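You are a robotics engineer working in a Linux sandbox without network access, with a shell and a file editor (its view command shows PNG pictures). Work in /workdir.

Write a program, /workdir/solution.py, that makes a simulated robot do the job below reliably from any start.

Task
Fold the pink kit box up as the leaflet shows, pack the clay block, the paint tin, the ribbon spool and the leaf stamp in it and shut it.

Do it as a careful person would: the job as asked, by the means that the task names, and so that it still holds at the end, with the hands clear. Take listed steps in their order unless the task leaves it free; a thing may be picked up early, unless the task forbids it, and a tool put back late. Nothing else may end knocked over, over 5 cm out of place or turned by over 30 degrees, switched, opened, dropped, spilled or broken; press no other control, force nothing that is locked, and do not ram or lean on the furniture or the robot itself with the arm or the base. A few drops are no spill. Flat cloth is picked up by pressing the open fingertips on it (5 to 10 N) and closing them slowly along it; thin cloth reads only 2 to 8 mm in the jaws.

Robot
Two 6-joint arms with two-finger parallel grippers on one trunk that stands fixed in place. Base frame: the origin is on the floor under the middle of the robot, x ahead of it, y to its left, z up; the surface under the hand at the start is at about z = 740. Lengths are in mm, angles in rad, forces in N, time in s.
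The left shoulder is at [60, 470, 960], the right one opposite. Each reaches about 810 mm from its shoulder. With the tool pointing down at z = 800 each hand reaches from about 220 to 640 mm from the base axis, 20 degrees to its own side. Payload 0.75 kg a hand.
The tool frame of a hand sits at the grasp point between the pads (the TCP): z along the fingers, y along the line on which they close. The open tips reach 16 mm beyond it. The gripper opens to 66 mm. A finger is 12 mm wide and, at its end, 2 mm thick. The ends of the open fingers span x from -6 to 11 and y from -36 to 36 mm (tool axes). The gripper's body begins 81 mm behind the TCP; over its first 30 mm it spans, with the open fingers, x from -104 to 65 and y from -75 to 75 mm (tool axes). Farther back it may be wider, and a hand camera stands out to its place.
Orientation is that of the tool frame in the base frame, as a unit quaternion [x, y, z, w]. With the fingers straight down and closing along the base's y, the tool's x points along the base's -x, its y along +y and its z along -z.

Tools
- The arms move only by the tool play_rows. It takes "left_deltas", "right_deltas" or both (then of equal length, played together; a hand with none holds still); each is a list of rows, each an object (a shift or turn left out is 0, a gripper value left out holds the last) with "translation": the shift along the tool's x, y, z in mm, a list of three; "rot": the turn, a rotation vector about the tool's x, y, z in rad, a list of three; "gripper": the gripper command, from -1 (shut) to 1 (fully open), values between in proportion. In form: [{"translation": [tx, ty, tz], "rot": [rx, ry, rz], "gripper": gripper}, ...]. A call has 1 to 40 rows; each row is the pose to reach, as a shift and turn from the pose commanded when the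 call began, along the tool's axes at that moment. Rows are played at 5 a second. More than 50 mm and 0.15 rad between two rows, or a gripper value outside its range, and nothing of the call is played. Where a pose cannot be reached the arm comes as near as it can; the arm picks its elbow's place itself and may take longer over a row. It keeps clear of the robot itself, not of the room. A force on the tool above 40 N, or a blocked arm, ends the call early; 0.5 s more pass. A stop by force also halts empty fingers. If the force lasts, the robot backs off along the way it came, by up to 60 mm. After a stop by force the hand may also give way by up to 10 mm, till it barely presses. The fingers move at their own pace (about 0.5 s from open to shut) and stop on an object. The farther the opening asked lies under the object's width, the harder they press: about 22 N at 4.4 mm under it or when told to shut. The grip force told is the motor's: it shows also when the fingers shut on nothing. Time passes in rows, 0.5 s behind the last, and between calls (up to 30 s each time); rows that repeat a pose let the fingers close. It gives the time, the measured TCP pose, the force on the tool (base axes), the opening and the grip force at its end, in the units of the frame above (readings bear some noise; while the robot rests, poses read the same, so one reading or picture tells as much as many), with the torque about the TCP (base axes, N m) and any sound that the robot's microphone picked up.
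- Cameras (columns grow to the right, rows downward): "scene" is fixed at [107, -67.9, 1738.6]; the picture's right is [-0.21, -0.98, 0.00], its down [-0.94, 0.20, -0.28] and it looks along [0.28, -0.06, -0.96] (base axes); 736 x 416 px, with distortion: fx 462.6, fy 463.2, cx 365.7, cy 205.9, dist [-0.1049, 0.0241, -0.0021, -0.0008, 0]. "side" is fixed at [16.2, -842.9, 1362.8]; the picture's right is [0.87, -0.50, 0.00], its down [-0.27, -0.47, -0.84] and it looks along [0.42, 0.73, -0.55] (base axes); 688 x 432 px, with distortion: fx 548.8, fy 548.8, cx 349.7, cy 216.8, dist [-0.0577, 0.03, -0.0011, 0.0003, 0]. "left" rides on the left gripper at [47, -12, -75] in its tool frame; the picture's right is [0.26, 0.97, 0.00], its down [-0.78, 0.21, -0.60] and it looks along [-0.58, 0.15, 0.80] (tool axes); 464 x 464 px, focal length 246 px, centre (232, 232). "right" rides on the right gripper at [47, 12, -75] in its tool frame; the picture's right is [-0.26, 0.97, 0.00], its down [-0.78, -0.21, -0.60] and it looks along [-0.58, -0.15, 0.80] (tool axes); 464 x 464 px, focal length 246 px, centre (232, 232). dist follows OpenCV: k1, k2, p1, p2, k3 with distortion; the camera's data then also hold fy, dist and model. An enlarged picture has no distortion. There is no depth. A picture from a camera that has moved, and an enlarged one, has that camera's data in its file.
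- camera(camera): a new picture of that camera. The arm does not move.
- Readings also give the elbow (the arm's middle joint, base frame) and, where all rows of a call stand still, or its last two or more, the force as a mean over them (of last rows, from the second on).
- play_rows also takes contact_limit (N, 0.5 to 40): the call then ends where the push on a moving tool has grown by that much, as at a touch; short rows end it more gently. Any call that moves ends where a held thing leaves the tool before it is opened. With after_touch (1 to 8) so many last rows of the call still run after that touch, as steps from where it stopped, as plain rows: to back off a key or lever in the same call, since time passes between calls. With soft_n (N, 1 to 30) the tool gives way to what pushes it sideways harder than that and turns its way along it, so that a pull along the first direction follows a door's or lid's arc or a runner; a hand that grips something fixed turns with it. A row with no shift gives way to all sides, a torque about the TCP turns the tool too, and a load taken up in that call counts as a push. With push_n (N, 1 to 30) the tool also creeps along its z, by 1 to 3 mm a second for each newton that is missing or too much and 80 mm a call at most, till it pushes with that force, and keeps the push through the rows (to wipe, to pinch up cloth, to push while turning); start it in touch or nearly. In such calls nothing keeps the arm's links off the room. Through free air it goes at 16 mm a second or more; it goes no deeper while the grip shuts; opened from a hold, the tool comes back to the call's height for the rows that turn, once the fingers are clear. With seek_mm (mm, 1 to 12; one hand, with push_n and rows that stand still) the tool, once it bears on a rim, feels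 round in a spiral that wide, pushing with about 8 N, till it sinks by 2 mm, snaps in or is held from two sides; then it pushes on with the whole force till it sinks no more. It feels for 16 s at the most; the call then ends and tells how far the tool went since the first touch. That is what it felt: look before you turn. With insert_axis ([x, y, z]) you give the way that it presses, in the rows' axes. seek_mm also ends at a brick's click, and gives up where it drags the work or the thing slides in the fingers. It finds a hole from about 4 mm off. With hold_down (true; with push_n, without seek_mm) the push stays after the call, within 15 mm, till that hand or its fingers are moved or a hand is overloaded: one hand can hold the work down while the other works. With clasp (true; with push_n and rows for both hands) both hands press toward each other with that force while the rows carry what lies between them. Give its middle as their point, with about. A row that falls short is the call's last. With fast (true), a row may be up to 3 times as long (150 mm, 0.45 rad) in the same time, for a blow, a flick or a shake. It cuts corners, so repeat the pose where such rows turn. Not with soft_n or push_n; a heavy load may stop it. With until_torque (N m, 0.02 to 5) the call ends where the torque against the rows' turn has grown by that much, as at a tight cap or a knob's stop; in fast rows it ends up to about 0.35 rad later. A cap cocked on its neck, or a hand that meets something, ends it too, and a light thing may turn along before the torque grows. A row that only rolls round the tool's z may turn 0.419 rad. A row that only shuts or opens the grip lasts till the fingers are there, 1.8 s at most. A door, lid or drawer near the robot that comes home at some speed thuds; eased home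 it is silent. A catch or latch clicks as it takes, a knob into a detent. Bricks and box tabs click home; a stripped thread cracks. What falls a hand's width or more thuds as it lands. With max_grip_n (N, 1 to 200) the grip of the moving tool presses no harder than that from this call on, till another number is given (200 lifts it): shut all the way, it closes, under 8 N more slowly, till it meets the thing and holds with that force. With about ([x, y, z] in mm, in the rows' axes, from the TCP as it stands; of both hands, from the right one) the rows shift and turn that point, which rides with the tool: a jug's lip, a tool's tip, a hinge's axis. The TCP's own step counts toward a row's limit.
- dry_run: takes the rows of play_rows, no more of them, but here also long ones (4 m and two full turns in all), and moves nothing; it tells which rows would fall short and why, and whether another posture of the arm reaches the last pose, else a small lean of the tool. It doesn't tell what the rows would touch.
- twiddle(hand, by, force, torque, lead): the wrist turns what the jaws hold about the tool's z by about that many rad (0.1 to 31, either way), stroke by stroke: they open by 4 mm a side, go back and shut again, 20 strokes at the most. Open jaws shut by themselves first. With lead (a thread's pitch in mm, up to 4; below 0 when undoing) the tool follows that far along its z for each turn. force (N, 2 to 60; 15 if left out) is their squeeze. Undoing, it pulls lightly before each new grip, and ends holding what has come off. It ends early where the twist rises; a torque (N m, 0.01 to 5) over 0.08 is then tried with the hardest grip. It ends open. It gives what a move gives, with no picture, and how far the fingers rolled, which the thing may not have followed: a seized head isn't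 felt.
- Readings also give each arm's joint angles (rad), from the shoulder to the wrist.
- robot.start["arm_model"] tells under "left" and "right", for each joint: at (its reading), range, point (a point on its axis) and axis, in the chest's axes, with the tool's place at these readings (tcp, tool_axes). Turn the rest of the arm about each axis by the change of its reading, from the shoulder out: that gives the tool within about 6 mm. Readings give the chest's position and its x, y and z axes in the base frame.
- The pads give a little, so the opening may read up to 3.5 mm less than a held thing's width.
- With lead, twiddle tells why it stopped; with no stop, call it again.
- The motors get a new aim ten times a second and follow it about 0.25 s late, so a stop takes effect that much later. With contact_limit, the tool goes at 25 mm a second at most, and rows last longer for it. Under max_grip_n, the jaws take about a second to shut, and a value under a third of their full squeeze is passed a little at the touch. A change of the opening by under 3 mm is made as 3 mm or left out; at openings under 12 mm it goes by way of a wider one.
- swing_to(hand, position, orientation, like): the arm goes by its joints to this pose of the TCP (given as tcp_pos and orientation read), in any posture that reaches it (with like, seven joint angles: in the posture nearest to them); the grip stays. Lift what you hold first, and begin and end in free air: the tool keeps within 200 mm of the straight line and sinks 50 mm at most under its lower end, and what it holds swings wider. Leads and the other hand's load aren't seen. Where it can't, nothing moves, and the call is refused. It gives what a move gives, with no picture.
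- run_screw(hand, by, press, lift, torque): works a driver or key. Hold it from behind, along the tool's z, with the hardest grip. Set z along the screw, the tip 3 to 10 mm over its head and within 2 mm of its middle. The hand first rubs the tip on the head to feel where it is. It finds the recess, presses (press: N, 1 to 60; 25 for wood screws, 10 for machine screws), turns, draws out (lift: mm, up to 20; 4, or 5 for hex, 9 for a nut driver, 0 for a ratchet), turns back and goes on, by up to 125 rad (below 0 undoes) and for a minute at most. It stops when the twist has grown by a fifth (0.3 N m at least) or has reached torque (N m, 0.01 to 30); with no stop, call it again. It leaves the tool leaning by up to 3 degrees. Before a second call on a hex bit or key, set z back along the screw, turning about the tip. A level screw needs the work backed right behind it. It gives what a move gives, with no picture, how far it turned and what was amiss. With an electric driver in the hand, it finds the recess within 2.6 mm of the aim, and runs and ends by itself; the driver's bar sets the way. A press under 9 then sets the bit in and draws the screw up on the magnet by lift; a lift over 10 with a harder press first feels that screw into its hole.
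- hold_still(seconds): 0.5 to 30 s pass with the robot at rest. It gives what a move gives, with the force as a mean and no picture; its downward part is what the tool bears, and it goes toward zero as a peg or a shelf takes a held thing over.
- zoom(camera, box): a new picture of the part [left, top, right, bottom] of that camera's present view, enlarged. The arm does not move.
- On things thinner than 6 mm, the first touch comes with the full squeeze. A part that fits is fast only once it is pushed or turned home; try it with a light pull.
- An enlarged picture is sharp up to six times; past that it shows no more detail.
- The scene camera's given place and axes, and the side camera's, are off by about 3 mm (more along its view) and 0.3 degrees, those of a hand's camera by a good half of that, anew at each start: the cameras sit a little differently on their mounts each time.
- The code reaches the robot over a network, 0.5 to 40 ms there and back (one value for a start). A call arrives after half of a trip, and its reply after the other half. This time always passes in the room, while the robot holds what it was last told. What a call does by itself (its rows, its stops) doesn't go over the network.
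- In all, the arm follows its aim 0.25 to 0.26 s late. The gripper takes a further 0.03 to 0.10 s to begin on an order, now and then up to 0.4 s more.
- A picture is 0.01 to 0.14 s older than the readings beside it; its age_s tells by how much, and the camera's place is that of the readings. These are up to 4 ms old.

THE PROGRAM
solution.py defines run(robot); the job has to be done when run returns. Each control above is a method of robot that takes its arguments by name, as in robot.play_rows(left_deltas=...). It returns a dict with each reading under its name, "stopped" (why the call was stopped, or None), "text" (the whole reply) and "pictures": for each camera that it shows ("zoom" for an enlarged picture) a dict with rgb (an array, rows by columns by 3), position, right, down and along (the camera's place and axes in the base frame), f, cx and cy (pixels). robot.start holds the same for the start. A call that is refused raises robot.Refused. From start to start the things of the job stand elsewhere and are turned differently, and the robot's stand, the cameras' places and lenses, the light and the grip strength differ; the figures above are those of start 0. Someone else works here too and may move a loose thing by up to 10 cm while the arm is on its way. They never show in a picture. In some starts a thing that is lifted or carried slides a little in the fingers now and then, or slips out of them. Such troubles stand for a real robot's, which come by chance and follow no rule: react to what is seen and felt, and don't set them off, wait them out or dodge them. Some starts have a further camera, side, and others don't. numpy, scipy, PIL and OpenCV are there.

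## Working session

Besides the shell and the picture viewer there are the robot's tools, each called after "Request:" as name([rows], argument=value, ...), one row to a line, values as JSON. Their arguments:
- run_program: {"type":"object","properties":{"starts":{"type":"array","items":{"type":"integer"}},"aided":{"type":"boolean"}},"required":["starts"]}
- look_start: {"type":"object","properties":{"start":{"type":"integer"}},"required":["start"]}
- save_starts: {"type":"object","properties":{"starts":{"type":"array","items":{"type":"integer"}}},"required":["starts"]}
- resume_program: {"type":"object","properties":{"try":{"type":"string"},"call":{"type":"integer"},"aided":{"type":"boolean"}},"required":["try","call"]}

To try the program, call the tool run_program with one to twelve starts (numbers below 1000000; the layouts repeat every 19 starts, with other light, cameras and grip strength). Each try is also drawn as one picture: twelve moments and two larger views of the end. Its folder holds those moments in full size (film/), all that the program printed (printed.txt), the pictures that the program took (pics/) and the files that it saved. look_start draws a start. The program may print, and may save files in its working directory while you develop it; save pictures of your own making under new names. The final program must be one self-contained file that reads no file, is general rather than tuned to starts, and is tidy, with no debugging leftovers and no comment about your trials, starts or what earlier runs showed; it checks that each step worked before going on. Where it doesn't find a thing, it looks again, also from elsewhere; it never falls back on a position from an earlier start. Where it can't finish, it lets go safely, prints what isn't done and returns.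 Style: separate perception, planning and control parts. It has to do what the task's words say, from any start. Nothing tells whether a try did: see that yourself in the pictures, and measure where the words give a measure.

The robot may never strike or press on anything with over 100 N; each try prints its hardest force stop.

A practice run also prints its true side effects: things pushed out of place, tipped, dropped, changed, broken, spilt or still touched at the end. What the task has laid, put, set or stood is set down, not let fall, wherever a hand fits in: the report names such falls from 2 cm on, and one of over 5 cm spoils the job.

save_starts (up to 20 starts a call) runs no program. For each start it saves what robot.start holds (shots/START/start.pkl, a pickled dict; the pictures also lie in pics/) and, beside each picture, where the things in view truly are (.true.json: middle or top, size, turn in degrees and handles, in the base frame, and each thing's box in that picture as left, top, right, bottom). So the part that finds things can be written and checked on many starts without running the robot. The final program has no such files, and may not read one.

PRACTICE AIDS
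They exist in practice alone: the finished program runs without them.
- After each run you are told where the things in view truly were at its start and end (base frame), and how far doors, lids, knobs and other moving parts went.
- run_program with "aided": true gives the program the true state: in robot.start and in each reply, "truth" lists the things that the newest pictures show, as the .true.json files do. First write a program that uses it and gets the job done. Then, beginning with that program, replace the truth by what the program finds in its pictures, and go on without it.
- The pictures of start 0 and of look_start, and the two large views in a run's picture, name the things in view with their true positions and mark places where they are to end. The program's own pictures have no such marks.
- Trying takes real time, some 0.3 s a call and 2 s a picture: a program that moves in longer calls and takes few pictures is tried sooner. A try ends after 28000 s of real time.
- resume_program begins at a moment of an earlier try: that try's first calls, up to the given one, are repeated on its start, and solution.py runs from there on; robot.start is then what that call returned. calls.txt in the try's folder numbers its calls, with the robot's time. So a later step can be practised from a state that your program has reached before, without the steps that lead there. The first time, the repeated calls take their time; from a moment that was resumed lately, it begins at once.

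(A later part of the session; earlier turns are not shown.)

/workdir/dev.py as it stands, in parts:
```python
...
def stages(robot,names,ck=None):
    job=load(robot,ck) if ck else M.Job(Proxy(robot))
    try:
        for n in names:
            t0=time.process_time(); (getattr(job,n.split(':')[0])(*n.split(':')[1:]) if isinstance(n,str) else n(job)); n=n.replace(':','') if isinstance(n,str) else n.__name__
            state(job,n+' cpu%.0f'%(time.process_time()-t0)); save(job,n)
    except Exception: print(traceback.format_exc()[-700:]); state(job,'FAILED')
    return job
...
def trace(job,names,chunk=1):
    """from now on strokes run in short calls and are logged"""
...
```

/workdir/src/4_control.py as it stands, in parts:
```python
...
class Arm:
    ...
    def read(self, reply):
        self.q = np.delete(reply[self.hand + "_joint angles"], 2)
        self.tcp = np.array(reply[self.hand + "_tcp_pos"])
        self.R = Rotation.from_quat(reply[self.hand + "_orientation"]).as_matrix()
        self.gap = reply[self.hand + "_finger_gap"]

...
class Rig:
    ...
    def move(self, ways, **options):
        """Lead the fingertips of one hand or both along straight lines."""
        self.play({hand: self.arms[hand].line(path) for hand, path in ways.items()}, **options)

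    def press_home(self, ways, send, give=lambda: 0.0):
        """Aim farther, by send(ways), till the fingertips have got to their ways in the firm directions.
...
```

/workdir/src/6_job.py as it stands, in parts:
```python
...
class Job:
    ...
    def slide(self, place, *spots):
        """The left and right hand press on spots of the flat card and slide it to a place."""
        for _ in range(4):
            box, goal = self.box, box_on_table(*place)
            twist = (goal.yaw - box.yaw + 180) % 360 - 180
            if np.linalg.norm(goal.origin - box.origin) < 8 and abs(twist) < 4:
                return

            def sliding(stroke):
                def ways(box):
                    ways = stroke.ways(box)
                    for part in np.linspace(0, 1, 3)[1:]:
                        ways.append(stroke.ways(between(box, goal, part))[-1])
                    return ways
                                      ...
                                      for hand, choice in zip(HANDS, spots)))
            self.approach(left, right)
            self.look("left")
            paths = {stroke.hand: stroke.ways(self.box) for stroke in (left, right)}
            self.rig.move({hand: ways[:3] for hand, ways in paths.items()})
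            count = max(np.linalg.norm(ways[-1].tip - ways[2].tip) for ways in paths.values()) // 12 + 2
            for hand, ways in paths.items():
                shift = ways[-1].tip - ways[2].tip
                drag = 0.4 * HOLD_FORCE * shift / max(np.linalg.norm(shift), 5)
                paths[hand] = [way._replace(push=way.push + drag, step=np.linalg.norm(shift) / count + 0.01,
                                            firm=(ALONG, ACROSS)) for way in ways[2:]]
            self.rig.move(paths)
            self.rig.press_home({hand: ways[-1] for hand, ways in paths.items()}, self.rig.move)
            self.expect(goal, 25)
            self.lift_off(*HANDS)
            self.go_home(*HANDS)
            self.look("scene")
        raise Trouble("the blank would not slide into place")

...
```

Request:
run_program(starts=[5,2], aided=true)

```text
start 5: the program ran to its end; ended at 108 s after 56 calls; force stops 0; side effects: none; picture: runs/032_start5/film.png
truly, at the start (base frame, mm): pink kit box middle [331.0, -135.0, 741.0], turned 140.0 degrees; clay block middle [491.0, 110.0, 749.0], turned -37.0 degrees; pink kit box inside top [330.0, -136.0, 743.0], turned 140.0 degrees; paint tin middle [553.0, 53.0, 749.0], turned -134.0 degrees; ribbon spool middle [524.0, -193.0, 749.0], turned -118.0 degrees; leaf stamp middle [597.0, -105.0, 749.0], turned -106.0 degrees; pink kit box right front ear middle [323.0, 27.0, 741.0], turned to -0.0 degrees (shut 90.0, open 0.0); pink kit box inner wall middle [441.0, -5.0, 741.0], turned to 0.0 degrees (shut 90.0, open 0.0); pink kit box wall top middle [423.0, -26.0, 741.0], turned to -0.0 degrees (shut 90.0, open 0.0); pink kit box front wall middle [406.0, -46.0, 741.0], turned to -0.0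 degrees (shut 90.0, open 0.0); pink kit box right side middle [246.0, -63.0, 741.0], turned to 0.0 degrees (shut 90.0, open 0.0); leaflet middle [489.0, -474.0, 873.0], turned -128.0 degrees; pink kit box left back ear middle [340.0, -294.0, 741.0], turned to 0.0 degrees (shut 90.0, open 0.0); pink kit box left side middle [415.0, -206.0, 741.0], turned to 0.0 degrees (shut 90.0, open 0.0); pink kit box left front ear middle [491.0, -117.0, 741.0], turned to -0.0 degrees (shut 90.0, open 0.0); pink kit box back wall middle [256.0, -223.0, 741.0], turned to -0.0 degrees (shut 90.0, open 0.0)
truly, at the end (base frame, mm): pink kit box middle [331.0, -135.0, 741.0], turned 140.0 degrees; clay block middle [521.0, 253.0, 749.0], turned -95.0 degrees; pink kit box inside top [330.0, -136.0, 743.0], turned 140.0 degrees; paint tin middle [594.0, 183.0, 749.0], turned -104.0 degrees; ribbon spool middle [524.0, -193.0, 749.0], turned -118.0 degrees; leaf stamp middle [599.0, -148.0, 749.0], turned -135.0 degrees; pink kit box left lid wing middle [259.0, -375.0, 741.0], turned to 0.0 degrees (shut 90.0, open 0.0); pink kit box lid middle [184.0, -307.0, 741.0], turned to 0.0 degrees (shut 90.0, open 0.0); pink kit box left back ear middle [340.0, -294.0, 741.0], turned to 0.0 degrees (shut 90.0, open 0.0); leaflet middle [489.0, -474.0, 873.0], turned -128.0 degrees; pink kit box lid flap middle [115.0, -387.0, 741.0], turned to 0.0 degrees (shut 90.0, open 0.0); pink kit box back wall middle [256.0, -223.0, 741.0], turned to -0.0 degrees (shut 90.0, open 0.0); pink kit box right front ear middle [323.0, 27.0, 741.0], turned to -0.0 degrees (shut 90.0, open 0.0); pink kit box left side middle [415.0, -206.0, 741.0], turned to 0.0 degrees (shut 90.0, open 0.0); pink kit box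 right back ear middle [172.0, -151.0, 741.0], turned to 0.0 degrees (shut 90.0, open 0.0); pink kit box inner wall middle [441.0, -5.0, 741.0], turned to 0.0 degrees (shut 90.0, open 0.0)
truly, parts that move: pink kit box right front ear turns from 90 (shut) to 0 (open) degrees: -0 at the start, -0 to -0 on the way, -0 at the end; pink kit box inner wall turns from 90 (shut) to 0 (open) degrees: 0 at the start, 0 to 0 on the way, 0 at the end; pink kit box wall top turns from 90 (shut) to 0 (open) degrees: -0 at the start, -0 to -0 on the way, -0 at the end; pink kit box front wall turns from 90 (shut) to 0 (open) degrees: -0 at the start, -0 to -0 on the way, -0 at the end; pink kit box right side turns from 90 (shut) to 0 (open) degrees: 0 at the start, 0 to 0 on the way, 0 at the end; pink kit box left back ear turns from 90 (shut) to 0 (open) degrees: 0 at the start, 0 to 0 on the way, 0 at the end; pink kit box left side turns from 90 (shut) to 0 (open) degrees: 0 at the start, 0 to 0 on the way, 0 at the end; pink kit box left front ear turns from 90 (shut) to 0 (open) degrees: -0 at the start, -0 to -0 on the way, -0 at the end
survey cpu3 #5 t=6 box [139.9 319.9] 49.5 err [-5.8  7.7 -0.5] 
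calibrate cpu2 #23 t=43 box [140.6 324.6] 49.4 err [-2.1  4.9 -0.6] 
  transfer clay block [425.4 259.8] -> [550. 190.] left (90, 0, 0, 1) -60
  transfer paint tin [431.7 351. ] -> [550. 290.] left (60, 0, -30, 1) 30
  transfer leaf stamp [349.7 493.8] -> [325. 530.] right (270, 0, -30, 1) -30
Traceback (most recent call last):
  File "<string>", line 60, in stages
  File "ALL", line 1300, in clear_the_way
  File "ALL", line 1308, in transfer
  File "<string>", line 49, in t
  File "ALL", line 1157, in best_transfer
job.Trouble: no hand can take the ribbon spool to its place

FAILED #56 t=108 box [141.6 326.5] 49.4 err [ 0.   4.2 -0.6]

start 2: the program ran to its end; ended at 309 s after 204 calls; force stops 1, the hardest at 40 N; side effects: kit box is still touched; kit box inner is still touched; picture: runs/032_start2/film.png
truly, at the start (base frame, mm): pink kit box middle [280.0, -105.0, 741.0], turned 140.0 degrees; clay block middle [487.0, 77.0, 749.0], turned -51.0 degrees; pink kit box inside top [279.0, -106.0, 743.0], turned 140.0 degrees; paint tin middle [531.0, -36.0, 749.0], turned -168.0 degrees; ribbon spool middle [426.0, -257.0, 749.0], turned -105.0 degrees; leaf stamp middle [599.0, -121.0, 749.0], turned -129.0 degrees; leaflet middle [469.0, -500.0, 873.0], turned -143.0 degrees; pink kit box left side middle [364.0, -176.0, 741.0], turned to 0.0 degrees (shut 90.0, open 0.0); pink kit box left back ear middle [290.0, -264.0, 741.0], turned to 0.0 degrees (shut 90.0, open 0.0); pink kit box left front ear middle [440.0, -87.0, 741.0], turned to -0.0 degrees (shut 90.0, open 0.0); pink kit box right front ear middle [271.0, 56.0, 741.0], turned to -0.0 degrees (shut 90.0, open 0.0); pink kit box left lid wing middle [209.0,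 -345.0, 741.0], turned to 0.0 degrees (shut 90.0, open 0.0); pink kit box front wall middle [354.0, -16.0, 741.0], turned to -0.0 degrees (shut 90.0, open 0.0); pink kit box wall top middle [372.0, 4.0, 741.0], turned to -0.0 degrees (shut 90.0, open 0.0); pink kit box inner wall middle [390.0, 25.0, 741.0], turned to 0.0 degrees (shut 90.0, open 0.0); pink kit box right side middle [195.0, -33.0, 741.0], turned to 0.0 degrees (shut 90.0, open 0.0)
truly, at the end (base frame, mm): pink kit box middle [367.0, -47.0, 741.0], turned 135.0 degrees; clay block middle [523.0, 258.0, 749.0], turned 8.0 degrees; pink kit box inside top [366.0, -48.0, 743.0], turned 135.0 degrees; paint tin middle [555.0, -198.0, 749.0], turned -168.0 degrees; ribbon spool middle [463.0, -290.0, 749.0], turned -135.0 degrees; leaf stamp middle [599.0, -121.0, 749.0], turned -129.0 degrees; pink kit box inner wall middle [488.0, 73.0, 742.0], turned to 0.5 degrees (shut 90.0, open 0.0); pink kit box wall top middle [469.0, 54.0, 742.0], turned to -0.5 degrees (shut 90.0, open 0.0); pink kit box right front ear middle [385.0, 74.0, 776.0], turned to 71.2 degrees (shut 90.0, open 0.0); pink kit box back wall middle [285.0, -129.0, 741.0], turned to 0.1 degrees (shut 90.0, open 0.0); pink kit box front wall middle [449.0, 35.0, 742.0], turned to 0.1 degrees (shut 90.0, open 0.0); pink kit box left side middle [436.0, -116.0, 763.0], turned to 64.5 degrees (shut 90.0, open 0.0); pink kit box left back ear middle [354.0, -197.0, 763.0], turned to -1.1 degrees (shut 90.0, open 0.0); pink kit box right side middle [298.0, 22.0, 763.0], turned to 62.6 degrees (shut 90.0, open 0.0); pink kit box left front ear middle [488.0, -28.0, 775.0], turned to 68.7 degrees (shut 90.0, open 0.0); pink kit box right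 back ear middle [217.0, -59.0, 763.0], turned to 0.3 degrees (shut 90.0, open 0.0)
truly, parts that move: pink kit box left side turns from 90 (shut) to 0 (open) degrees: 0 at the start, 0 to 135.7 on the way, 64.5 at the end; pink kit box left back ear turns from 90 (shut) to 0 (open) degrees: 0 at the start, -1.8 to 0.2 on the way, -1.1 at the end; pink kit box left front ear turns from 90 (shut) to 0 (open) degrees: -0 at the start, -1.8 to 133.8 on the way, 68.7 at the end; pink kit box right front ear turns from 90 (shut) to 0 (open) degrees: -0 at the start, -0 to 138.4 on the way, 71.2 at the end; pink kit box left lid wing turns from 90 (shut) to 0 (open) degrees: 0 at the start, 0 to 0.1 on the way, 0.1 at the end; pink kit box front wall turns from 90 (shut) to 0 (open) degrees: -0 at the start, -0.1 to 0.3 on the way, 0.1 at the end; pink kit box wall top turns from 90 (shut) to 0 (open) degrees: -0 at the start, -0.6 to 1.2 on the way, -0.5 at the end; pink kit box inner wall turns from 90 (shut) to 0 (open) degrees: 0 at the start, 0 to 0.7 on the way, 0.5 at the end
survey cpu3 #5 t=6 box [117.  265.5] 49.5 err [-9.5 -0.  -0.5] 
calibrate cpu2 #23 t=44 box [118.6 269.8] 49.5 err [-5.3 -1.9 -0.5] 
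  transfer clay block [391.4 283.8] -> [550. 190.] left (90, 0, -20, 1) 60
  transfer paint tin [345.5 399.1] -> [250. 530.] right (330, 0, 30, 1) 0
  transfer ribbon spool [114.9 481.1] -> [115. 530.] right (0, 0, 0, 1) -30
clear_the_way cpu11 #56 t=113 box [119.5 270.5] 49.4 err [-4.2 -1.8 -0.6] 
  poor fit left 333 0.45
slide_blank cpu2 #68 t=139 box [191.2 334.8] 44.5 err [-4.1 -2.6 -0.5] 
t cpu0 #68 t=139 box [191.2 334.8] 44.5 err [-4.1 -2.6 -0.5] 
raise_side- cpu2 #102 t=177 box [191.2 336.1] 44.5 err [-4.2 -2.4 -0.5] side-=69/70
raise_side+ cpu5 #135 t=218 box [192.2 341.2] 45.0 err [-3.9 -2.4  0. ] side+=63/63 side-=69/70
fold_front_ear- cpu2 #166 t=257 box [191.1 342.6] 44.8 err [-3.6 -2.1 -0.2] side+=63/63 side-=64/64 frontE-=57/69
  poor fit left 359 0.48
fold_front_ear+ cpu3 #196 t=295 box [192.4 341.5] 45.0 err [-4.5 -1.5 -1. ] side+=64/63 side-=64/64 frontE+=69/72 frontE-=58/69
Traceback (most recent call last):
  File "<string>", line 60, in stages
  File "ALL", line 1336, in slide_front
  File "ALL", line 1368, in slide
  File "ALL", line 808, in press_home
  File "ALL", line 794, in move
  File "<string>", line 40, in p
  File "ALL", line 790, in play
job.Trouble: a move ended early: stopped in row 2 (left hand): the force on the tool passed its limit at 40 N (the readings are from after the stop); the commanded pose is now the measured one

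FAILED #204 t=309 box [192.5 341.7] 45.0 err [ 10.7 -58.5  -0. ] side+=64/63 side-=64/64 frontE+=69/71 frontE-=58/69
```

View /workdir/runs/032_start2/film.png

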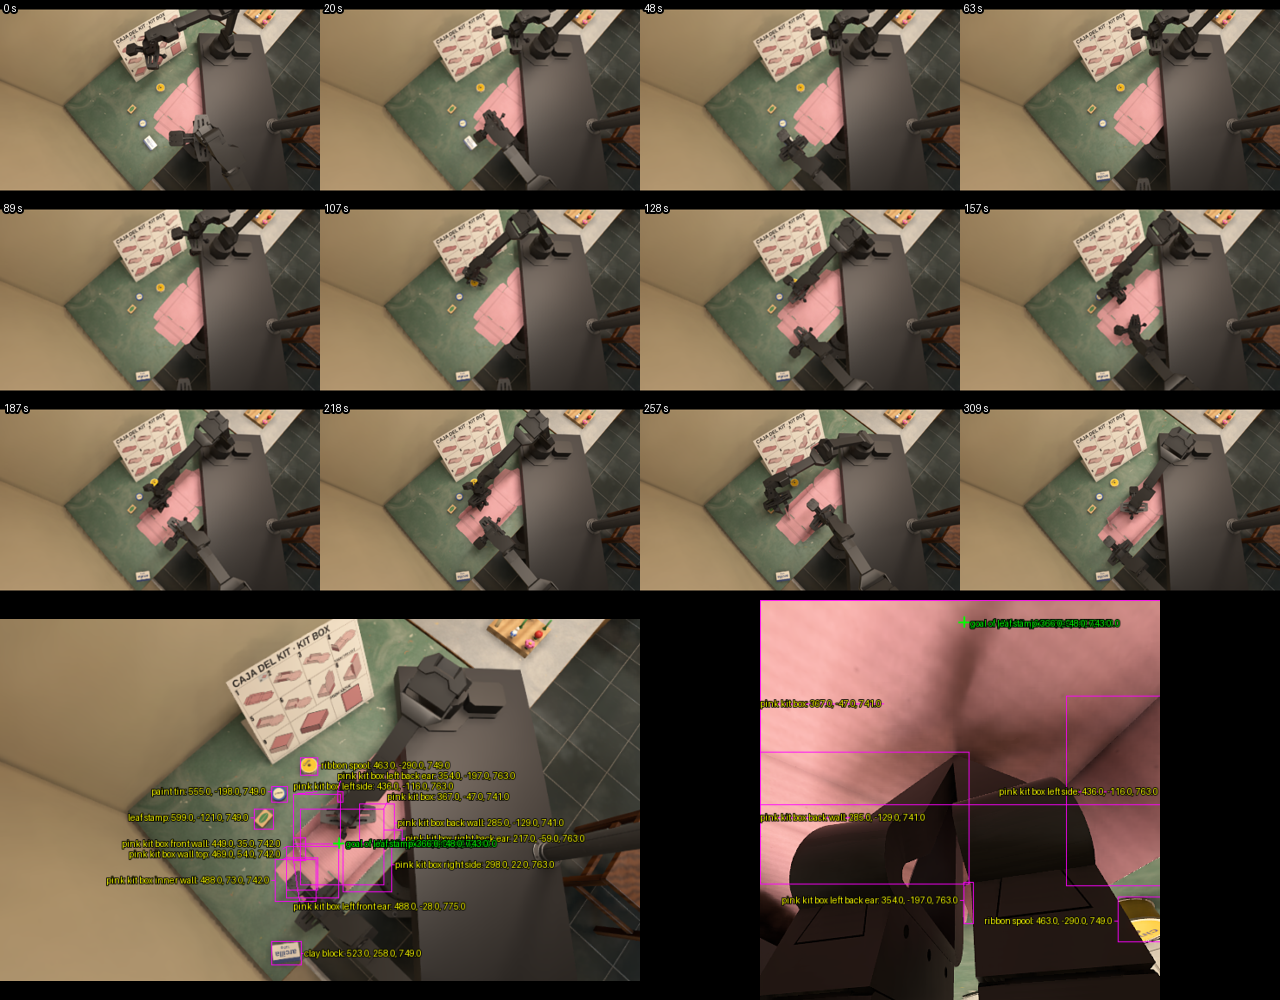

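```bash
cd /workdir && grep -v '^T\|^J' runs/032_start2/log.txt | tail -32 | cut -c1-230
```

```text
#175 left n=2 tip [319.7 259.1] z17.5 miss [ 1.1  0.2 -1.2] gap 1.9 right n=2 tip [127.5 393.3] z3.7 miss [-1.8 -3.2  0.9] gap 0.0 side-=64 side+=62 frontE-=69 frontE+=13
#176 left n=2 tip [316.4 266.6] z21.5 miss [ 0.9  0.5 -1.3] gap 1.9 right n=2 tip [127.5 393.3] z3.7 miss [-1.8 -3.1  0.9] gap 0.0 side-=64 side+=62 frontE-=69 frontE+=27
#177 left n=2 tip [311.4 273.1] z24.9 miss [ 0.9  1.2 -1.5] gap 1.9 right n=2 tip [127.6 393.3] z3.7 miss [-1.8 -3.   0.9] gap 0.0 side-=64 side+=62 frontE-=69 frontE+=40
#178 left n=2 tip [303.6 279.4] z28.1 miss [ 0.9  0.3 -1.3] gap 1.9 right n=2 tip [127.5 393.3] z3.7 miss [-1.8 -3.2  0.9] gap 0.0 side-=64 side+=62 frontE-=69 frontE+=56
#179 left n=2 tip [295.4 283.1] z29.9 miss [ 0.9  0.8 -1.5] gap 1.9 right n=2 tip [127.5 393.4] z3.7 miss [-1.7 -3.2  0.9] gap 0.0 side-=64 side+=62 frontE-=69 frontE+=69
#180 left n=2 tip [286.5 285. ] z31.1 miss [ 1.2  1.1 -1.4] gap 1.9 right n=2 tip [127.6 393.3] z3.7 miss [-1.7 -3.1  0.9] gap 0.0 side-=64 side+=62 frontE-=69 frontE+=83
#181 left n=2 tip [277.  285.3] z30.9 miss [ 1.5  1.1 -1.7] gap 1.9 right n=2 tip [127.6 393.3] z3.7 miss [-1.7 -3.1  0.9] gap 0.0 side-=64 side+=62 frontE-=69 frontE+=96
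#182 left n=2 tip [267.8 283.4] z29.5 miss [ 1.6  1.  -2. ] gap 1.9 right n=2 tip [127.6 393.3] z3.7 miss [-1.7 -3.1  0.9] gap 0.0 side-=64 side+=62 frontE-=69 frontE+=111
#183 left n=2 tip [259.7 280.2] z27.2 miss [ 2.4  0.8 -2.3] gap 1.9 right n=2 tip [127.6 393.3] z3.7 miss [-1.7 -3.1  0.9] gap 0.0 side-=64 side+=63 frontE-=69 frontE+=124
#184 left n=2 tip [251.3 273. ] z24.7 miss [ 0.5  1.1 -1.9] gap 1.9 right n=2 tip [127.6 393.1] z3.7 miss [-1.9 -2.9  0.9] gap 0.0 side-=64 side+=62 frontE-=69 frontE+=138
#185 left n=2 tip [255.1 276. ] z26.1 miss [ 0.8  1.1 -1.9] gap 1.9 right n=2 tip [127.5 393. ] z3.7 miss [-2.  -2.9  0.9] gap 0.0 side-=64 side+=63 frontE-=69 frontE+=131
#186 left n=2 tip [262.5 280.4] z28.4 miss [ 0.3  1.1 -2. ] gap 1.9 right n=2 tip [127.6 393.1] z3.7 miss [-1.9 -2.9  0.9] gap 0.0 side-=64 side+=63 frontE-=69 frontE+=117
#187 left n=2 tip [270.9 283.8] z29.6 miss [ 0.2  0.5 -2.5] gap 1.9 right n=2 tip [127.6 393. ] z3.7 miss [-1.9 -2.8  0.9] gap 0.0 side-=64 side+=63 frontE-=69 frontE+=104
#188 left n=2 tip [281. 285.] z30.7 miss [ 0.8  0.8 -1.8] gap 1.9 right n=2 tip [127.8 393.1] z3.7 miss [-1.7 -2.8  0.9] gap 0.0 side-=64 side+=63 frontE-=69 frontE+=90
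#189 left n=2 tip [290. 284.] z30.1 miss [ 0.4  0.5 -1.9] gap 1.9 right n=2 tip [127.8 393.1] z3.8 miss [-1.7 -2.8  1. ] gap 0.0 side-=64 side+=63 frontE-=69 frontE+=76
#190 left n=2 tip [294.7 285.6] z38.3 miss [ 2.4 -1.2  6.8] gap 13.0 right n=2 tip [127.8 393.1] z3.8 miss [-1.7 -2.8  1. ] gap 0.0 side-=64 side+=63 frontE-=69 frontE+=72
#191 left n=2 tip [294.9 285. ] z38.2 miss [ 2.1 -0.7  6.7] gap 25.9 right n=2 tip [127.8 393.1] z3.7 miss [-1.7 -2.8  0.9] gap 0.0 side-=64 side+=63 frontE-=69 frontE+=72
#192 left n=2 tip [292.5 265.5] z63.4 miss [-1.5 -0.5 -0.7] gap 25.9 right n=2 tip [127.8 393.1] z3.7 miss [-1.6 -2.8  0.9] gap 0.0 side-=64 side+=63 frontE-=69 frontE+=72
#193 left n=1 tip [293.  257.4] z79.9 miss [-0.9 -0.5 -0.5] gap 25.9 right n=1 tip [127.8 393.1] z3.7 miss [-1.6 -2.8  0.9] gap 0.0 side-=64 side+=63 frontE-=69 frontE+=72
#194 right n=9 tip [130.6 394.7] z69.9 miss [3.  0.8 4.3] gap 0.0 side-=64 side+=63 frontE-=69 frontE+=72
look left 404 0.74 [-0.2 -0.2  0. ] [-0.1  0.1 -0. ] [-0.   2.3  0.1  0.  -0.   0.   0. ]
look scene 343 0.82 [0.  0.1 0. ] [-0.  0.  0.] [ 0.1 -0.7  0.2  1.2 -0.2  0.   0.2]
plans 32 143
pair ('left', None) ('right', None)
#197 left n=5 tip [353.4 300.2] z64.6 miss [-0.2  1.6 -2.3] gap 0.0 side-=64 side+=63 frontE-=69 frontE+=72
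#198 right n=9 tip [144.2 381.7] z66.5 miss [1.4 1.2 1.7] gap 0.0 side-=64 side+=63 frontE-=69 frontE+=72
look left 426 0.86 [-0.1  0.2 -0.5] [ 0.1  0.  -0. ] [ 0.3 -0.  -0.  -0.1  0.   0.  -0. ]
#200 left n=9 tip [356.1 298.5] z5.1 miss [0.2 4.8 0.3] gap 0.0 right n=9 tip [139.3 381.6] z3.6 miss [-2.4 -2.2  0.8] gap 0.0 side-=64 side+=63 frontE-=69 frontE+=72
#201 left n=10 tip [388.4 236. ] z6.0 miss [-2.5  8.8  1.2] gap 0.0 right n=10 tip [175.2 325.3] z4.4 miss [ 1.8 -0.1  1.6] gap 0.0 side-=64 side+=63 frontE-=69 frontE+=71
#202 left n=2 tip [389.9 239.9] z5.6 miss [-0.7 12.7  0.7] gap 0.0 right n=2 tip [174.2 322.3] z4.6 miss [0.3 1.3 1.8] gap 0.0 side-=64 side+=63 frontE-=69 frontE+=71
#203 left n=2 tip [390.1 241.9] z5.6 miss [ 1.9 17.   0.8] gap 0.0 right n=2 tip [173.3 321.9] z4.4 miss [-1.4  2.   1.6] gap 0.0 side-=64 side+=63 frontE-=69 frontE+=71
#204 left n=2 tip [389.5 243.5] z6.0 miss [0.1 0.1 0.2] gap 0.0 right n=2 tip [172.9 321.8] z4.6 miss [-1.  -0.2 -0. ] gap 0.0 side-=64 side+=63 frontE-=69 frontE+=71
```

```bash
cd /workdir && python3 - <<'E'
p='src/6_job.py'; s=open(p).read()
s=s.replace("""                paths[hand] = [way._replace(push=way.push + drag, step=np.linalg.norm(shift) / count + 0.01,
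                                            firm=(ALONG, ACROSS)) for way in ways[2:]]
            self.rig.move(paths)
            self.rig.press_home({hand: ways[-1] for hand, ways in paths.items()}, self.rig.move)
""","""                paths[hand] = [way._replace(push=way.push + drag, step=np.linalg.norm(shift) / count + 0.01)
                               for way in ways[2:]]
            self.rig.move(paths)
""").replace("drag = 0.4 * HOLD","drag = 0.35 * HOLD").replace("box.origin) < 8 and abs(twist) < 4","box.origin) < 10 and abs(twist) < 4")
open(p,'w').write(s)
E
cat > solution.py <<'E'
exec(open('/workdir/dev.py').read())
def t(job): trace(job,['front','top','inner','side-','side+','front ear-','front ear+'],2)
def run(robot):
    stages(robot,['slide_front',t,'raise_front','roll_front'],'/workdir/runs/032_start2/ck_fold_front_ear+.pkl')
E
```

```text
(no output)
```

Request:
resume_program(try="032_start2", call=196, aided=true)

```text
start 2: the program ran to its end; ended at 401 s after 82 calls; force stops 0; side effects: none; picture: runs/033_start2/film.png
truly, at the start (base frame, mm): pink kit box middle [280.0, -105.0, 741.0], turned 140.0 degrees; clay block middle [487.0, 77.0, 749.0], turned -51.0 degrees; pink kit box inside top [279.0, -106.0, 743.0], turned 140.0 degrees; paint tin middle [531.0, -36.0, 749.0], turned -168.0 degrees; ribbon spool middle [426.0, -257.0, 749.0], turned -105.0 degrees; leaf stamp middle [599.0, -121.0, 749.0], turned -129.0 degrees; leaflet middle [469.0, -500.0, 873.0], turned -143.0 degrees; pink kit box left side middle [364.0, -176.0, 741.0], turned to 0.0 degrees (shut 90.0, open 0.0); pink kit box left back ear middle [290.0, -264.0, 741.0], turned to 0.0 degrees (shut 90.0, open 0.0); pink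 kit box left front ear middle [440.0, -87.0, 741.0], turned to -0.0 degrees (shut 90.0, open 0.0); pink kit box right front ear middle [271.0, 56.0, 741.0], turned to -0.0 degrees (shut 90.0, open 0.0); pink kit box left lid wing middle [209.0, -345.0, 741.0], turned to 0.0 degrees (shut 90.0, open 0.0); pink kit box front wall middle [354.0, -16.0, 741.0], turned to -0.0 degrees (shut 90.0, open 0.0); pink kit box wall top middle [372.0, 4.0, 741.0], turned to -0.0 degrees (shut 90.0, open 0.0); pink kit box inner wall middle [390.0, 25.0, 741.0], turned to 0.0 degrees (shut 90.0, open 0.0); pink kit box right side middle [195.0, -33.0, 741.0], turned to 0.0 degrees (shut 90.0, open 0.0)
truly, at the end (base frame, mm): pink kit box middle [369.0, -40.0, 741.0], turned 137.0 degrees; clay block middle [523.0, 258.0, 749.0], turned 8.0 degrees; pink kit box inside top [368.0, -42.0, 743.0], turned 137.0 degrees; paint tin middle [555.0, -198.0, 749.0], turned -168.0 degrees; ribbon spool middle [463.0, -290.0, 749.0], turned -135.0 degrees; leaf stamp middle [599.0, -121.0, 749.0], turned -129.0 degrees; pink kit box inner wall middle [473.0, 70.0, 791.0], turned to 8.9 degrees (shut 90.0, open 0.0); pink kit box wall top middle [461.0, 57.0, 770.0], turned to 10.0 degrees (shut 90.0, open 0.0); pink kit box front wall middle [446.0, 41.0, 755.0], turned to 33.3 degrees (shut 90.0, open 0.0); pink kit box right front ear middle [382.0, 82.0, 776.0], turned to 71.9 degrees (shut 90.0, open 0.0); pink kit box back wall middle [290.0, -125.0, 742.0], turned to 0.1 degrees (shut 90.0, open 0.0); pink kit box left front ear middle [490.0, -19.0, 775.0], turned to 69.3 degrees (shut 90.0, open 0.0); pink kit box left back ear middle [361.0, -191.0, 763.0], turned to -1.0 degrees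 (shut 90.0, open 0.0); pink kit box left side middle [440.0, -107.0, 763.0], turned to 63.9 degrees (shut 90.0, open 0.0); pink kit box right back ear middle [218.0, -56.0, 762.0], turned to 0.3 degrees (shut 90.0, open 0.0); pink kit box right side middle [297.0, 27.0, 762.0], turned to 59.3 degrees (shut 90.0, open 0.0)
truly, parts that move: pink kit box left side turns from 90 (shut) to 0 (open) degrees: 0 at the start, 0 to 135.7 on the way, 63.9 at the end; pink kit box left back ear turns from 90 (shut) to 0 (open) degrees: 0 at the start, -1.8 to 0.2 on the way, -1 at the end; pink kit box left front ear turns from 90 (shut) to 0 (open) degrees: -0 at the start, -1.8 to 133.8 on the way, 69.3 at the end; pink kit box right front ear turns from 90 (shut) to 0 (open) degrees: -0 at the start, -0 to 138.4 on the way, 71.9 at the end; pink kit box left lid wing turns from 90 (shut) to 0 (open) degrees: 0 at the start, 0 to 0.1 on the way, 0.1 at the end; pink kit box front wall turns from 90 (shut) to 0 (open) degrees: -0 at the start, -0.1 to 94.9 on the way, 33.3 at the end; pink kit box wall top turns from 90 (shut) to 0 (open) degrees: -0 at the start, -0.2 to 13.1 on the way, 10 at the end; pink kit box inner wall turns from 90 (shut) to 0 (open) degrees: 0 at the start, 0 to 12.1 on the way, 8.9 at the end
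slide_front cpu2 #205 t=315 box [224.9 288.1] 47.0 err [-4.3 -2.7 -0. ] side+=63/63 side-=64/64 frontE+=68/71 frontE-=58/69
t cpu0 #205 t=315 box [224.9 288.1] 47.0 err [-4.3 -2.7 -0. ] side+=63/63 side-=64/64 frontE+=68/71 frontE-=58/69
raise_front cpu5 #246 t=362 box [226.9 289. ] 46.3 err [-3.2 -2.9 -0.7] front=44/44 inner=2/1 side+=62/59 side-=63/64 frontE+=69/72 frontE-=58/69
  poor fit left 126 0.23
  poor fit scene 217 0.48
  poor fit scene 133 0.29
roll_front cpu2 #278 t=401 box [ 32.2 264. ] 220.0 err [-159.5 -123.9  173. ] front=90/33 top=90/10 inner=90/9 side+=88/59 side-=88/64 frontE+=90/72 frontE-=90/69
```

```bash
cd /workdir && grep '^T\|^pair\|^plans\|^look' runs/033_start2/log.txt | sed 's/  */ /g' | cut -c1-190
```

```text
plans 32 143
pair ('left', None) ('right', None)
look left 436 0.88 [-0.1 0.1 -0.7] [ 0.1 0. -0. ] [ 0.2 -0. 0. -0.1 0. 0. -0. ]
look scene 593 0.91 [-0. 0.1 -0. ] [-0. -0. -0.] [ 3.5 -2.3 2. -0.9 -0.4 -1.1 0.2]
plans 2 925
pair ('left', {'along': 0, 'lean': 0, 'flip': -1, 'name': 'front', 'twist': 1, 'size': (101.5, 173, 38), 'last': 92, 'gap': 66.0}) ('right', {'spot': [-35, 0], 'closing': 315, 'pitch': 30, '
look left 468 0.85 [-0.3 0.1 -0.8] [ 0.1 -0. -0. ] [ 0.7 -0.1 -0. -0.1 -0.1 0.4 0. ]
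T cmd [167.9 3.4 49. ] push [0. 0. 0.] miss [-0.4 2.2 -3.2] gap 66/66 0.2 -0.2 0.2 64.5 62.6 68.7 71.2 H [ 0. -0. 0.] box [0. 0. 0.] 0 F 3 28
T cmd [167.9 3.4 10.3] push [0. 0. 0.] miss [-1.2 4.8 -6.5] gap 66/66 0.2 -0.2 0.2 64.5 62.6 68.7 71.2 H [ 0. -0. 0.] box [0. 0. 0.] 0 F 14 27
T cmd [166.9 3.4 2.3] push [ 0. 0. -6.] miss [-0. 2.9 1.2] gap 66/65 0.2 -0.2 0.2 64.5 62.6 68.7 71.2 H [ 0.1 -0.2 -0.1] box [0. 0. 0.] 0 F 18 26
T cmd [162.9 3.4 2.3] push [-9.3 0. -6. ] miss [3.6 2.5 1. ] gap 66/66 0.2 -0.2 0.2 64.5 62.6 68.7 71.2 H [ 0.1 -0.2 -0. ] box [0. 0. 0.] 0 F 19 26
T cmd [160.9 3.4 2.3] push [-14. 0. -4.2] miss [-0.4 -2.4 6.8] gap 66/66 2.9 0.5 0.4 64.5 62.6 68.6 71.1 H [ 0.3 -0.7 0.2] box [-0. -1.4 0. ] -1 F 18 31
T cmd [160.4 3.4 3.4] push [-14. 0. -4.2] miss [ 0.6 -1.8 1.1] gap 66/66 1.0 0.4 0.4 64.5 62.6 68.6 71.1 H [ 0.4 -0.7 0.2] box [-0. -1.4 0. ] -1 F 19 34
T cmd [159.9 1.4 4.7] push [-13.3 0. -4.2] miss [ 1.3 -2.2 1. ] gap 66/66 1.6 0.4 0.4 64.5 62.6 68.6 71.1 H [ 0.6 -0.8 0.1] box [-0. -1.4 0. ] -1 F 16 30
T cmd [160. -2.5 7. ] push [-12.6 -0. -4.2] miss [ 1.6 -1.6 1.2] gap 66/66 1.7 0.4 0.4 64.5 62.6 68.6 71.1 H [ 0.8 -0.7 0.1] box [-0. -1.4 0. ] -1 F 16 34
T cmd [161. -4.4 11.7] push [-12.6 -0. -4.2] miss [ 1.7 -1. 1.5] gap 66/66 1.8 0.4 0.4 64.5 62.6 68.6 71.1 H [ 0.9 -0.4 0.3] box [ 0.7 -0.7 0. ] -1 F 18 36
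T cmd [162.9 -4. 17.9] push [-12.6 -0. -4.2] miss [ 2.3 -0.7 2.2] gap 66/66 1.8 0.4 0.4 64.5 62.6 68.6 71.1 H [ 0.8 -0.3 0.2] box [ 0.7 -0.7 0. ] 0 F 15 32
T cmd [161.5 -4. 26.1] push [-11. 0. 0.1] miss [ 1. -1.8 5.2] gap 66/66 5.9 4.6 4.0 64.5 62.6 68.6 71.1 H [ 0.9 -0.3 0.2] box [ 0.7 -0.7 0. ] 0 F 8 30
T cmd [160.5 -4. 32.2] push [-11. 0. 0.1] miss [-9.5 -1.9 7.6] gap 66/66 12.2 8.6 7.5 64.5 62.6 68.6 71.1 H [ 0.9 -0.3 0.2] box [ 0.7 -0.7 0. ] 0 F 11 29
T cmd [159. -4. 38.1] push [-11. 0. 0.2] miss [-11.3 -1.8 8.6] gap 66/66 14.8 10.4 9.2 64.5 62.6 68.6 71.1 H [ 0.9 -0.3 0.2] box [ 0.7 -0.7 0. ] 0 F 11 30
T cmd [157.1 -4. 44. ] push [-11. 0. 0.3] miss [-12.7 -0.7 9.5] gap 66/66 18.6 11.1 9.8 64.5 62.6 68.6 71.1 H [ 1. -0.1 0.2] box [ 0.7 -0.7 0. ] 0 F 9 28
T cmd [154.8 -4. 49.7] push [-11. 0. 0.2] miss [-13.3 0. 8.1] gap 66/66 21.6 11.1 9.9 64.5 62.6 68.6 71.1 H [ 1.1 -0.1 0.3] box [ 0.7 -0.7 0. ] 0 F 8 27
T cmd [152.1 -4. 55.2] push [-11. 0. 0.] miss [-13.1 0.1 6.6] gap 66/66 24.5 11.1 9.9 64.5 62.6 68.6 71.1 H [ 1.2 -0.1 0.2] box [ 0.7 -0.7 0. ] 0 F 9 28
T cmd [149. -4. 60.5] push [-11. 0. 0.] miss [-14.5 0.1 7.5] gap 66/66 28.7 11.1 9.9 64.5 62.6 68.6 71.1 H [ 1.2 -0.1 0.2] box [ 0.7 -0.7 0. ] 0 F 9 29
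T cmd [145.6 -4. 65.6] push [-11. 0. 0.] miss [-17.5 0.8 5.7] gap 66/66 34.4 10.0 8.7 64.5 62.6 68.6 71.1 H [ 1.3 -0.1 0.2] box [ 0.7 -0.7 0. ] 0 F 11 28
T cmd [141.8 -4. 70.4] push [-11. 0. 0.] miss [-18.8 1.5 5.9] gap 66/66 39.5 9.5 8.2 64.5 62.6 68.6 71.1 H [ 1.3 -0.1 0.2] box [ 0.7 -0.7 0. ] 0 F 11 28
T cmd [137.7 -4. 75. ] push [-11. 0. 0.] miss [-19.1 1.9 4.9] gap 66/66 44.0 8.6 7.3 64.5 62.6 68.6 71.1 H [ 1.4 -0.1 0.2] box [ 0.7 -0.7 0. ] 0 F 10 27
T cmd [128.7 -4. 68.4] push [-10.3 0. 0.9] miss [-14.1 1.6 0.8] gap 66/66 44.3 6.6 5.6 64.5 62.6 68.6 71.1 H [ 1.5 -0.1 0.2] box [ 0.7 -0.7 0. ] 0 F 4 28
T cmd [119.8 -4. 61.7] push [-9.7 0. 1.9] miss [-12.1 1.7 2.5] gap 66/66 47.7 5.5 4.6 64.5 62.6 68.6 71.1 H [ 1.5 -0.1 0.1] box [ 0.7 -0.7 0. ] 0 F 5 27
T cmd [110.9 -4. 55.1] push [-9. -0. 2.8] miss [-9.4 1.4 1.7] gap 66/66 49.5 4.0 2.3 64.5 62.6 68.6 71.1 H [ 1.5 -0.1 0.1] box [ 0.7 -0.7 0. ] 0 F 4 26
T cmd [101.9 -4. 48.5] push [-8.4 -0. 3.8] miss [-8.5 -0.2 1.9] gap 66/66 52.9 2.0 1.6 64.4 62.6 69.8 71.1 H [ 1.6 -0.1 0.2] box [ 0.7 -0.7 0. ] 0 F 4 26
T cmd [91.7 -3.2 46.6] push [-7.3 -0. 3.9] miss [-6.9 0.6 0.9] gap 66/66 60.1 1.4 1.4 64.1 61.6 74.1 73.0 H [ 1.5 -0. 0.2] box [ 0.7 -0.7 0. ] 0 F 13 23
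T cmd [80. -1.5 47.3] push [-6. 0. 3.1] miss [-2.9 0.6 -0.3] gap 66/66 69.4 1.4 1.4 64.0 60.0 79.3 78.0 H [ 1.5 -0. 0.3] box [ 0.7 -0.7 0. ] 0 F 13 24
T cmd [69.3 0. 47.6] push [-6. -0. 1.4] miss [-3.3 0.9 -1.1] gap 66/66 86.1 1.4 1.4 64.0 59.4 87.7 87.4 H [ 1.5 -0. 0.1] box [ 0.7 -0.7 0. ] 0 F 13 26
T cmd [58.9 0. 46.3] push [-5.8 -0. -0.2] miss [ 1.1 0.5 -2.4] gap 66/66 94.9 0.7 1.2 64.0 59.4 100.7 99.2 H [ 1.5 -0. 0.2] box [ 0.7 -0.7 0. ] 0 F 18 25
T cmd [72.8 0. 44.7] push [0. 0. 0.] miss [ 5. -0.2 2.9] gap 66/66 71.7 0.7 1.2 64.0 59.4 80.4 79.2 H [1.7 0. 0.1] box [ 0.7 -0.7 0. ] 0 F 14 28
T cmd [93.5 0. 27.8] push [0. 0. 0.] miss [ 3.6 -1.5 -3.2] gap 66/66 56.9 1.6 1.3 64.0 59.4 72.1 72.0 H [1.6 0. 0.1] box [ 0.7 -0.7 0. ] 0 F 3 28
T cmd [124.4 0. 30.8] push [0. 0. 0.] miss [ 3.9 -1.6 6.9] gap 66/66 44.7 1.4 1.4 64.0 59.4 69.4 71.9 H [1.6 0. 0.1] box [ 0.7 -0.7 0. ] 0 F 14 27
T cmd [139.9 0. 54.7] push [0. 0. 0.] miss [ 4.4 -2.1 4.5] gap 66/66 44.7 1.4 1.4 64.0 59.4 69.4 71.9 H [1.6 0.1 0.2] box [ 0.7 -0.7 0. ] 0 F 4 27
T cmd [139.9 0. 99.4] push [0. 0. 0.] miss [ 4. -2. 9.] gap 66/66 44.7 1.4 1.4 64.0 59.4 69.4 71.9 H [1.6 0. 0.2] box [ 0.7 -0.7 0. ] 0 F 4 26
T cmd [139.9 0. 121.8] push [0. 0. 0.] miss [ 3.8 -1.6 9.6] gap 66/66 44.7 1.4 1.4 64.0 59.4 69.4 71.9 H [1.7 0. 0.2] box [ 0.7 -0.7 0. ] 0 F 4 25
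look left 400 0.76 [-0.1 -0. -0.2] [0. 0. 0.] [ 1.8 0.3 -0.6 0.1 -3.6 -3.2 -0. -0. 0. 0. ]
look scene 359 0.85 [ 0.1 -0. -0. ] [-0. -0. -0.] [-0.3 0.6 -0. 0.3 -0.4 0. -0.7 -0.3 0.3 0.2]
plans 3 135
pair ('left', {'along': 0, 'lean': 20, 'flip': -1}) ('right', {'spot': [-60, 0], 'closing': 135, 'pitch': 0, 'lean': -20, 'flip': -1})
look left 312 0.98 [ 0.6 0.7 -0.9] [ 0.3 -0.2 0.1] [ 0. -0.8 -0. -0.8 1.9 -1.2 0. 0.1 -0.4 -0. ]
T cmd [217.5 0. 100.9] push [0. 0. 0.] miss [ 3.1 0.2 -3.6] gap 30/30 44.4 1.4 1.4 64.0 59.4 69.3 71.9 H [-0. -0. 0.1] box [0. 0. 0.] 0 F 3 23
T cmd [217.5 0. 72.9] push [0. 0. 0.] miss [ 4.2 -1.1 -2.2] gap 30/30 44.4 1.4 1.4 64.0 59.4 69.3 71.9 H [-0. -0. 0.1] box [0. 0. 0.] 0 F 4 23
T cmd [201.6 0. 73.5] push [-0.5 0. 0. ] miss [-0.6 -5. 7.6] gap 30/30 44.4 1.4 1.4 64.0 59.4 69.3 71.9 H [-0. -0. 0.1] box [0. 0. 0.] 0 F 11 23
T cmd [185.7 0. 74.1] push [-0.9 0. 0. ] miss [-0.2 -2.4 5. ] gap 30/30 44.4 1.4 1.4 64.0 59.4 69.3 71.9 H [-0. -0. 0.1] box [0. 0. 0.] 0 F 11 21
T cmd [169.8 0. 74.7] push [-1.4 -0. 0. ] miss [-1.1 -0.4 6.9] gap 30/30 44.4 1.4 1.4 64.0 59.4 69.3 71.9 H [-0. -0. 0.2] box [0. 0. 0.] 0 F 10 20
T cmd [153.9 0. 75.3] push [-1.8 0. 0. ] miss [-1.9 -0.8 6.3] gap 30/30 44.4 1.4 1.4 64.0 59.4 69.3 71.9 H [ 0. -0. 0.1] box [0. 0. 0.] 0 F 11 26
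T cmd [137.9 0. 76. ] push [-2.3 -0. 0. ] miss [ 4.3 -2. 11.9] gap 30/30 49.9 1.4 1.4 64.0 59.4 69.3 71.9 H [ 0.1 -0.1 -0. ] box [0. 0. 0.] 0 F 7 26
T cmd [122. 0. 76.6] push [-2.8 -0. 0. ] miss [ 8. -4.2 19.2] gap 30/30 56.3 3.4 3.1 64.0 59.4 71.7 71.9 H [ 0.1 -0.2 -0. ] box [ 0.7 -0.7 0. ] 0 F 8 27
T cmd [109.2 0. 77.8] push [-3. -0. -0.1] miss [ 5.3 -4.9 24.9] gap 30/30 62.1 7.6 7.0 63.9 59.4 75.2 73.2 H [ 0.1 -0.3 -0. ] box [ 0.7 -0.7 0. ] 0 F 10 26
T cmd [99.6 0. 79.5] push [-3. -0. -0.3] miss [ 1.7 -4.7 26.9] gap 30/29 67.3 10.7 10.0 63.9 59.3 78.1 76.5 H [ 0.1 -0.3 -0. ] box [ 0.7 -0.7 0. ] 0 F 9 26
T cmd [91.5 0. 77.3] push [-6.3 -0. -2.7] miss [-12.5 4.9 -5.4] gap 33/34 44.6 7.5 6.5 63.9 59.3 69.4 71.9 H [ 0.2 -0.1 0.1] box [ 0.7 -0.7 0. ] 0 F 3 25
T cmd [87.2 0. 71.4] push [-8.9 0. -7.2] miss [-16.8 8.2 -11.5] gap 42/42 44.6 7.5 6.5 63.9 59.3 69.4 71.9 H [ 0.3 -0.2 0.1] box [ 0.7 -0.7 0. ] 0 F 2 26
T cmd [83.6 0. 63.5] push [-6.4 -0. -9.1] miss [-12.8 9.4 -14.1] gap 50/50 44.6 7.5 6.5 63.9 59.3 69.4 71.9 H [ 0.4 -0.1 0.1] box [ 0.7 -0.7 0. ] 0 F 2 26
T cmd [77.3 0. 55.9] push [-3.4 -0. -9.7] miss [ -4.4 9.3 -17.8] gap 48/48 44.6 7.5 6.5 63.9 59.3 69.3 71.9 H [ 0.6 -0.1 0. ] box [ 0.7 -0.7 0. ] 0 F 3 28
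T cmd [72.6 0. 47.5] push [-3. -0. -9.3] miss [ -4.2 9. -15.5] gap 44/44 44.6 7.5 6.5 63.9 59.3 69.3 71.9 H [ 0.5 -0.1 0.1] box [ 0.7 -0.7 0. ] 0 F 4 21
T cmd [72.5 0. 37.8] push [-3. -0. -8.2] miss [ -0.8 8. -11.2] gap 44/44 35.6 13.1 12.1 63.9 59.3 69.3 71.9 H [ 0.5 -0.1 0.1] box [ 0.7 -0.7 0. ] 0 F 7 20
T cmd [73.7 0. 30. ] push [-3. -0. -6.6] miss [-4.8 4.5 -6.4] gap 41/40 33.7 10.0 9.0 63.9 59.3 69.3 71.9 H [ 0.5 -0.1 0.1] box [ 0.7 -0.7 0. ] 0 F 5 24
T cmd [76.1 0. 24.1] push [-3. -0. -3.5] miss [-5.9 0.2 -1.4] gap 35/35 33.7 10.0 9.0 63.9 59.3 69.3 71.9 H [ 0.5 -0.1 0.1] box [ 0.7 -0.7 0. ] 0 F 2 24
T cmd [79.5 0. 19.5] push [-3. -0. -1.2] miss [-5.7 -1.2 2.5] gap 27/28 33.7 10.0 9.0 63.9 59.3 69.3 71.9 H [ 0.5 -0.1 0.1] box [ 0.7 -0.7 0. ] 0 F 5 23
T cmd [83.7 0. 16.5] push [-3. -0. 0.] miss [-6.5 1.2 -0.8] gap 18/19 33.7 10.0 9.0 63.9 59.3 69.3 71.9 H [ 0.5 -0.1 0.1] box [ 0.7 -0.7 0. ] 0 F 9 24
T cmd [88. 0. 16.] push [0. 0. 0.] miss [ 0.3 0.1 -0.9] gap 8/9 33.7 10.0 9.0 63.9 59.3 69.3 71.9 H [ 0.5 -0. 0.1] box [ 0.7 -0.7 0. ] 0 F 10 24
T cmd [88. 0. 16.] push [0. 0. 0.] miss [ 0.4 -0.4 -1.5] gap 0/0 33.7 10.0 9.0 63.9 59.3 69.3 71.9 H [ 0.5 -0. 0. ] box [ 0.7 -0.7 0. ] 0 F 8 26
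T cmd [88. 0. 16.] push [0. 0. 0.] miss [-0.8 -0.4 -1.4] gap 40/40 31.9 10.0 9.0 63.9 59.3 69.3 71.9 H [ 0.6 -0.1 0. ] box [ 0.7 -0.7 0. ] 0 F 8 26
T cmd [88. 0. 52.7] push [0. 0. 0.] miss [-2. -1. 4.3] gap 40/40 33.2 10.0 8.9 63.9 59.3 69.3 71.9 H [ 0.6 -0.1 0. ] box [ 1.4 -0. 0. ] 0 F 4 24
T cmd [88. 0. 71.] push [0. 0. 0.] miss [-2.2 -1.5 4.5] gap 40/40 33.2 10.0 8.9 63.9 59.3 69.3 71.9 H [ 0.6 -0.1 0. ] box [ 1.4 -0. 0. ] 0 F 3 25
look left 126 0.23 [-0.1 -0.1 -0. ] [-0. -0. -0.] [ 1.3 1.3 0.3 0. 0. 0. 0. -23.5 0. -20.7]
look scene 217 0.48 [ 0. 0. -0.1] [-0. 0. 0.] [ 0.5 0.2 0.2 0. 0. 0. -29.4 -24.8 0. -0. ]
look scene 133 0.29 [-0.2 -0.2 -0.2] [-0. 0. -0.] [ 8. 4.1 2.3 0. 0. 0. -0. -2.3 0. 0. ]
```

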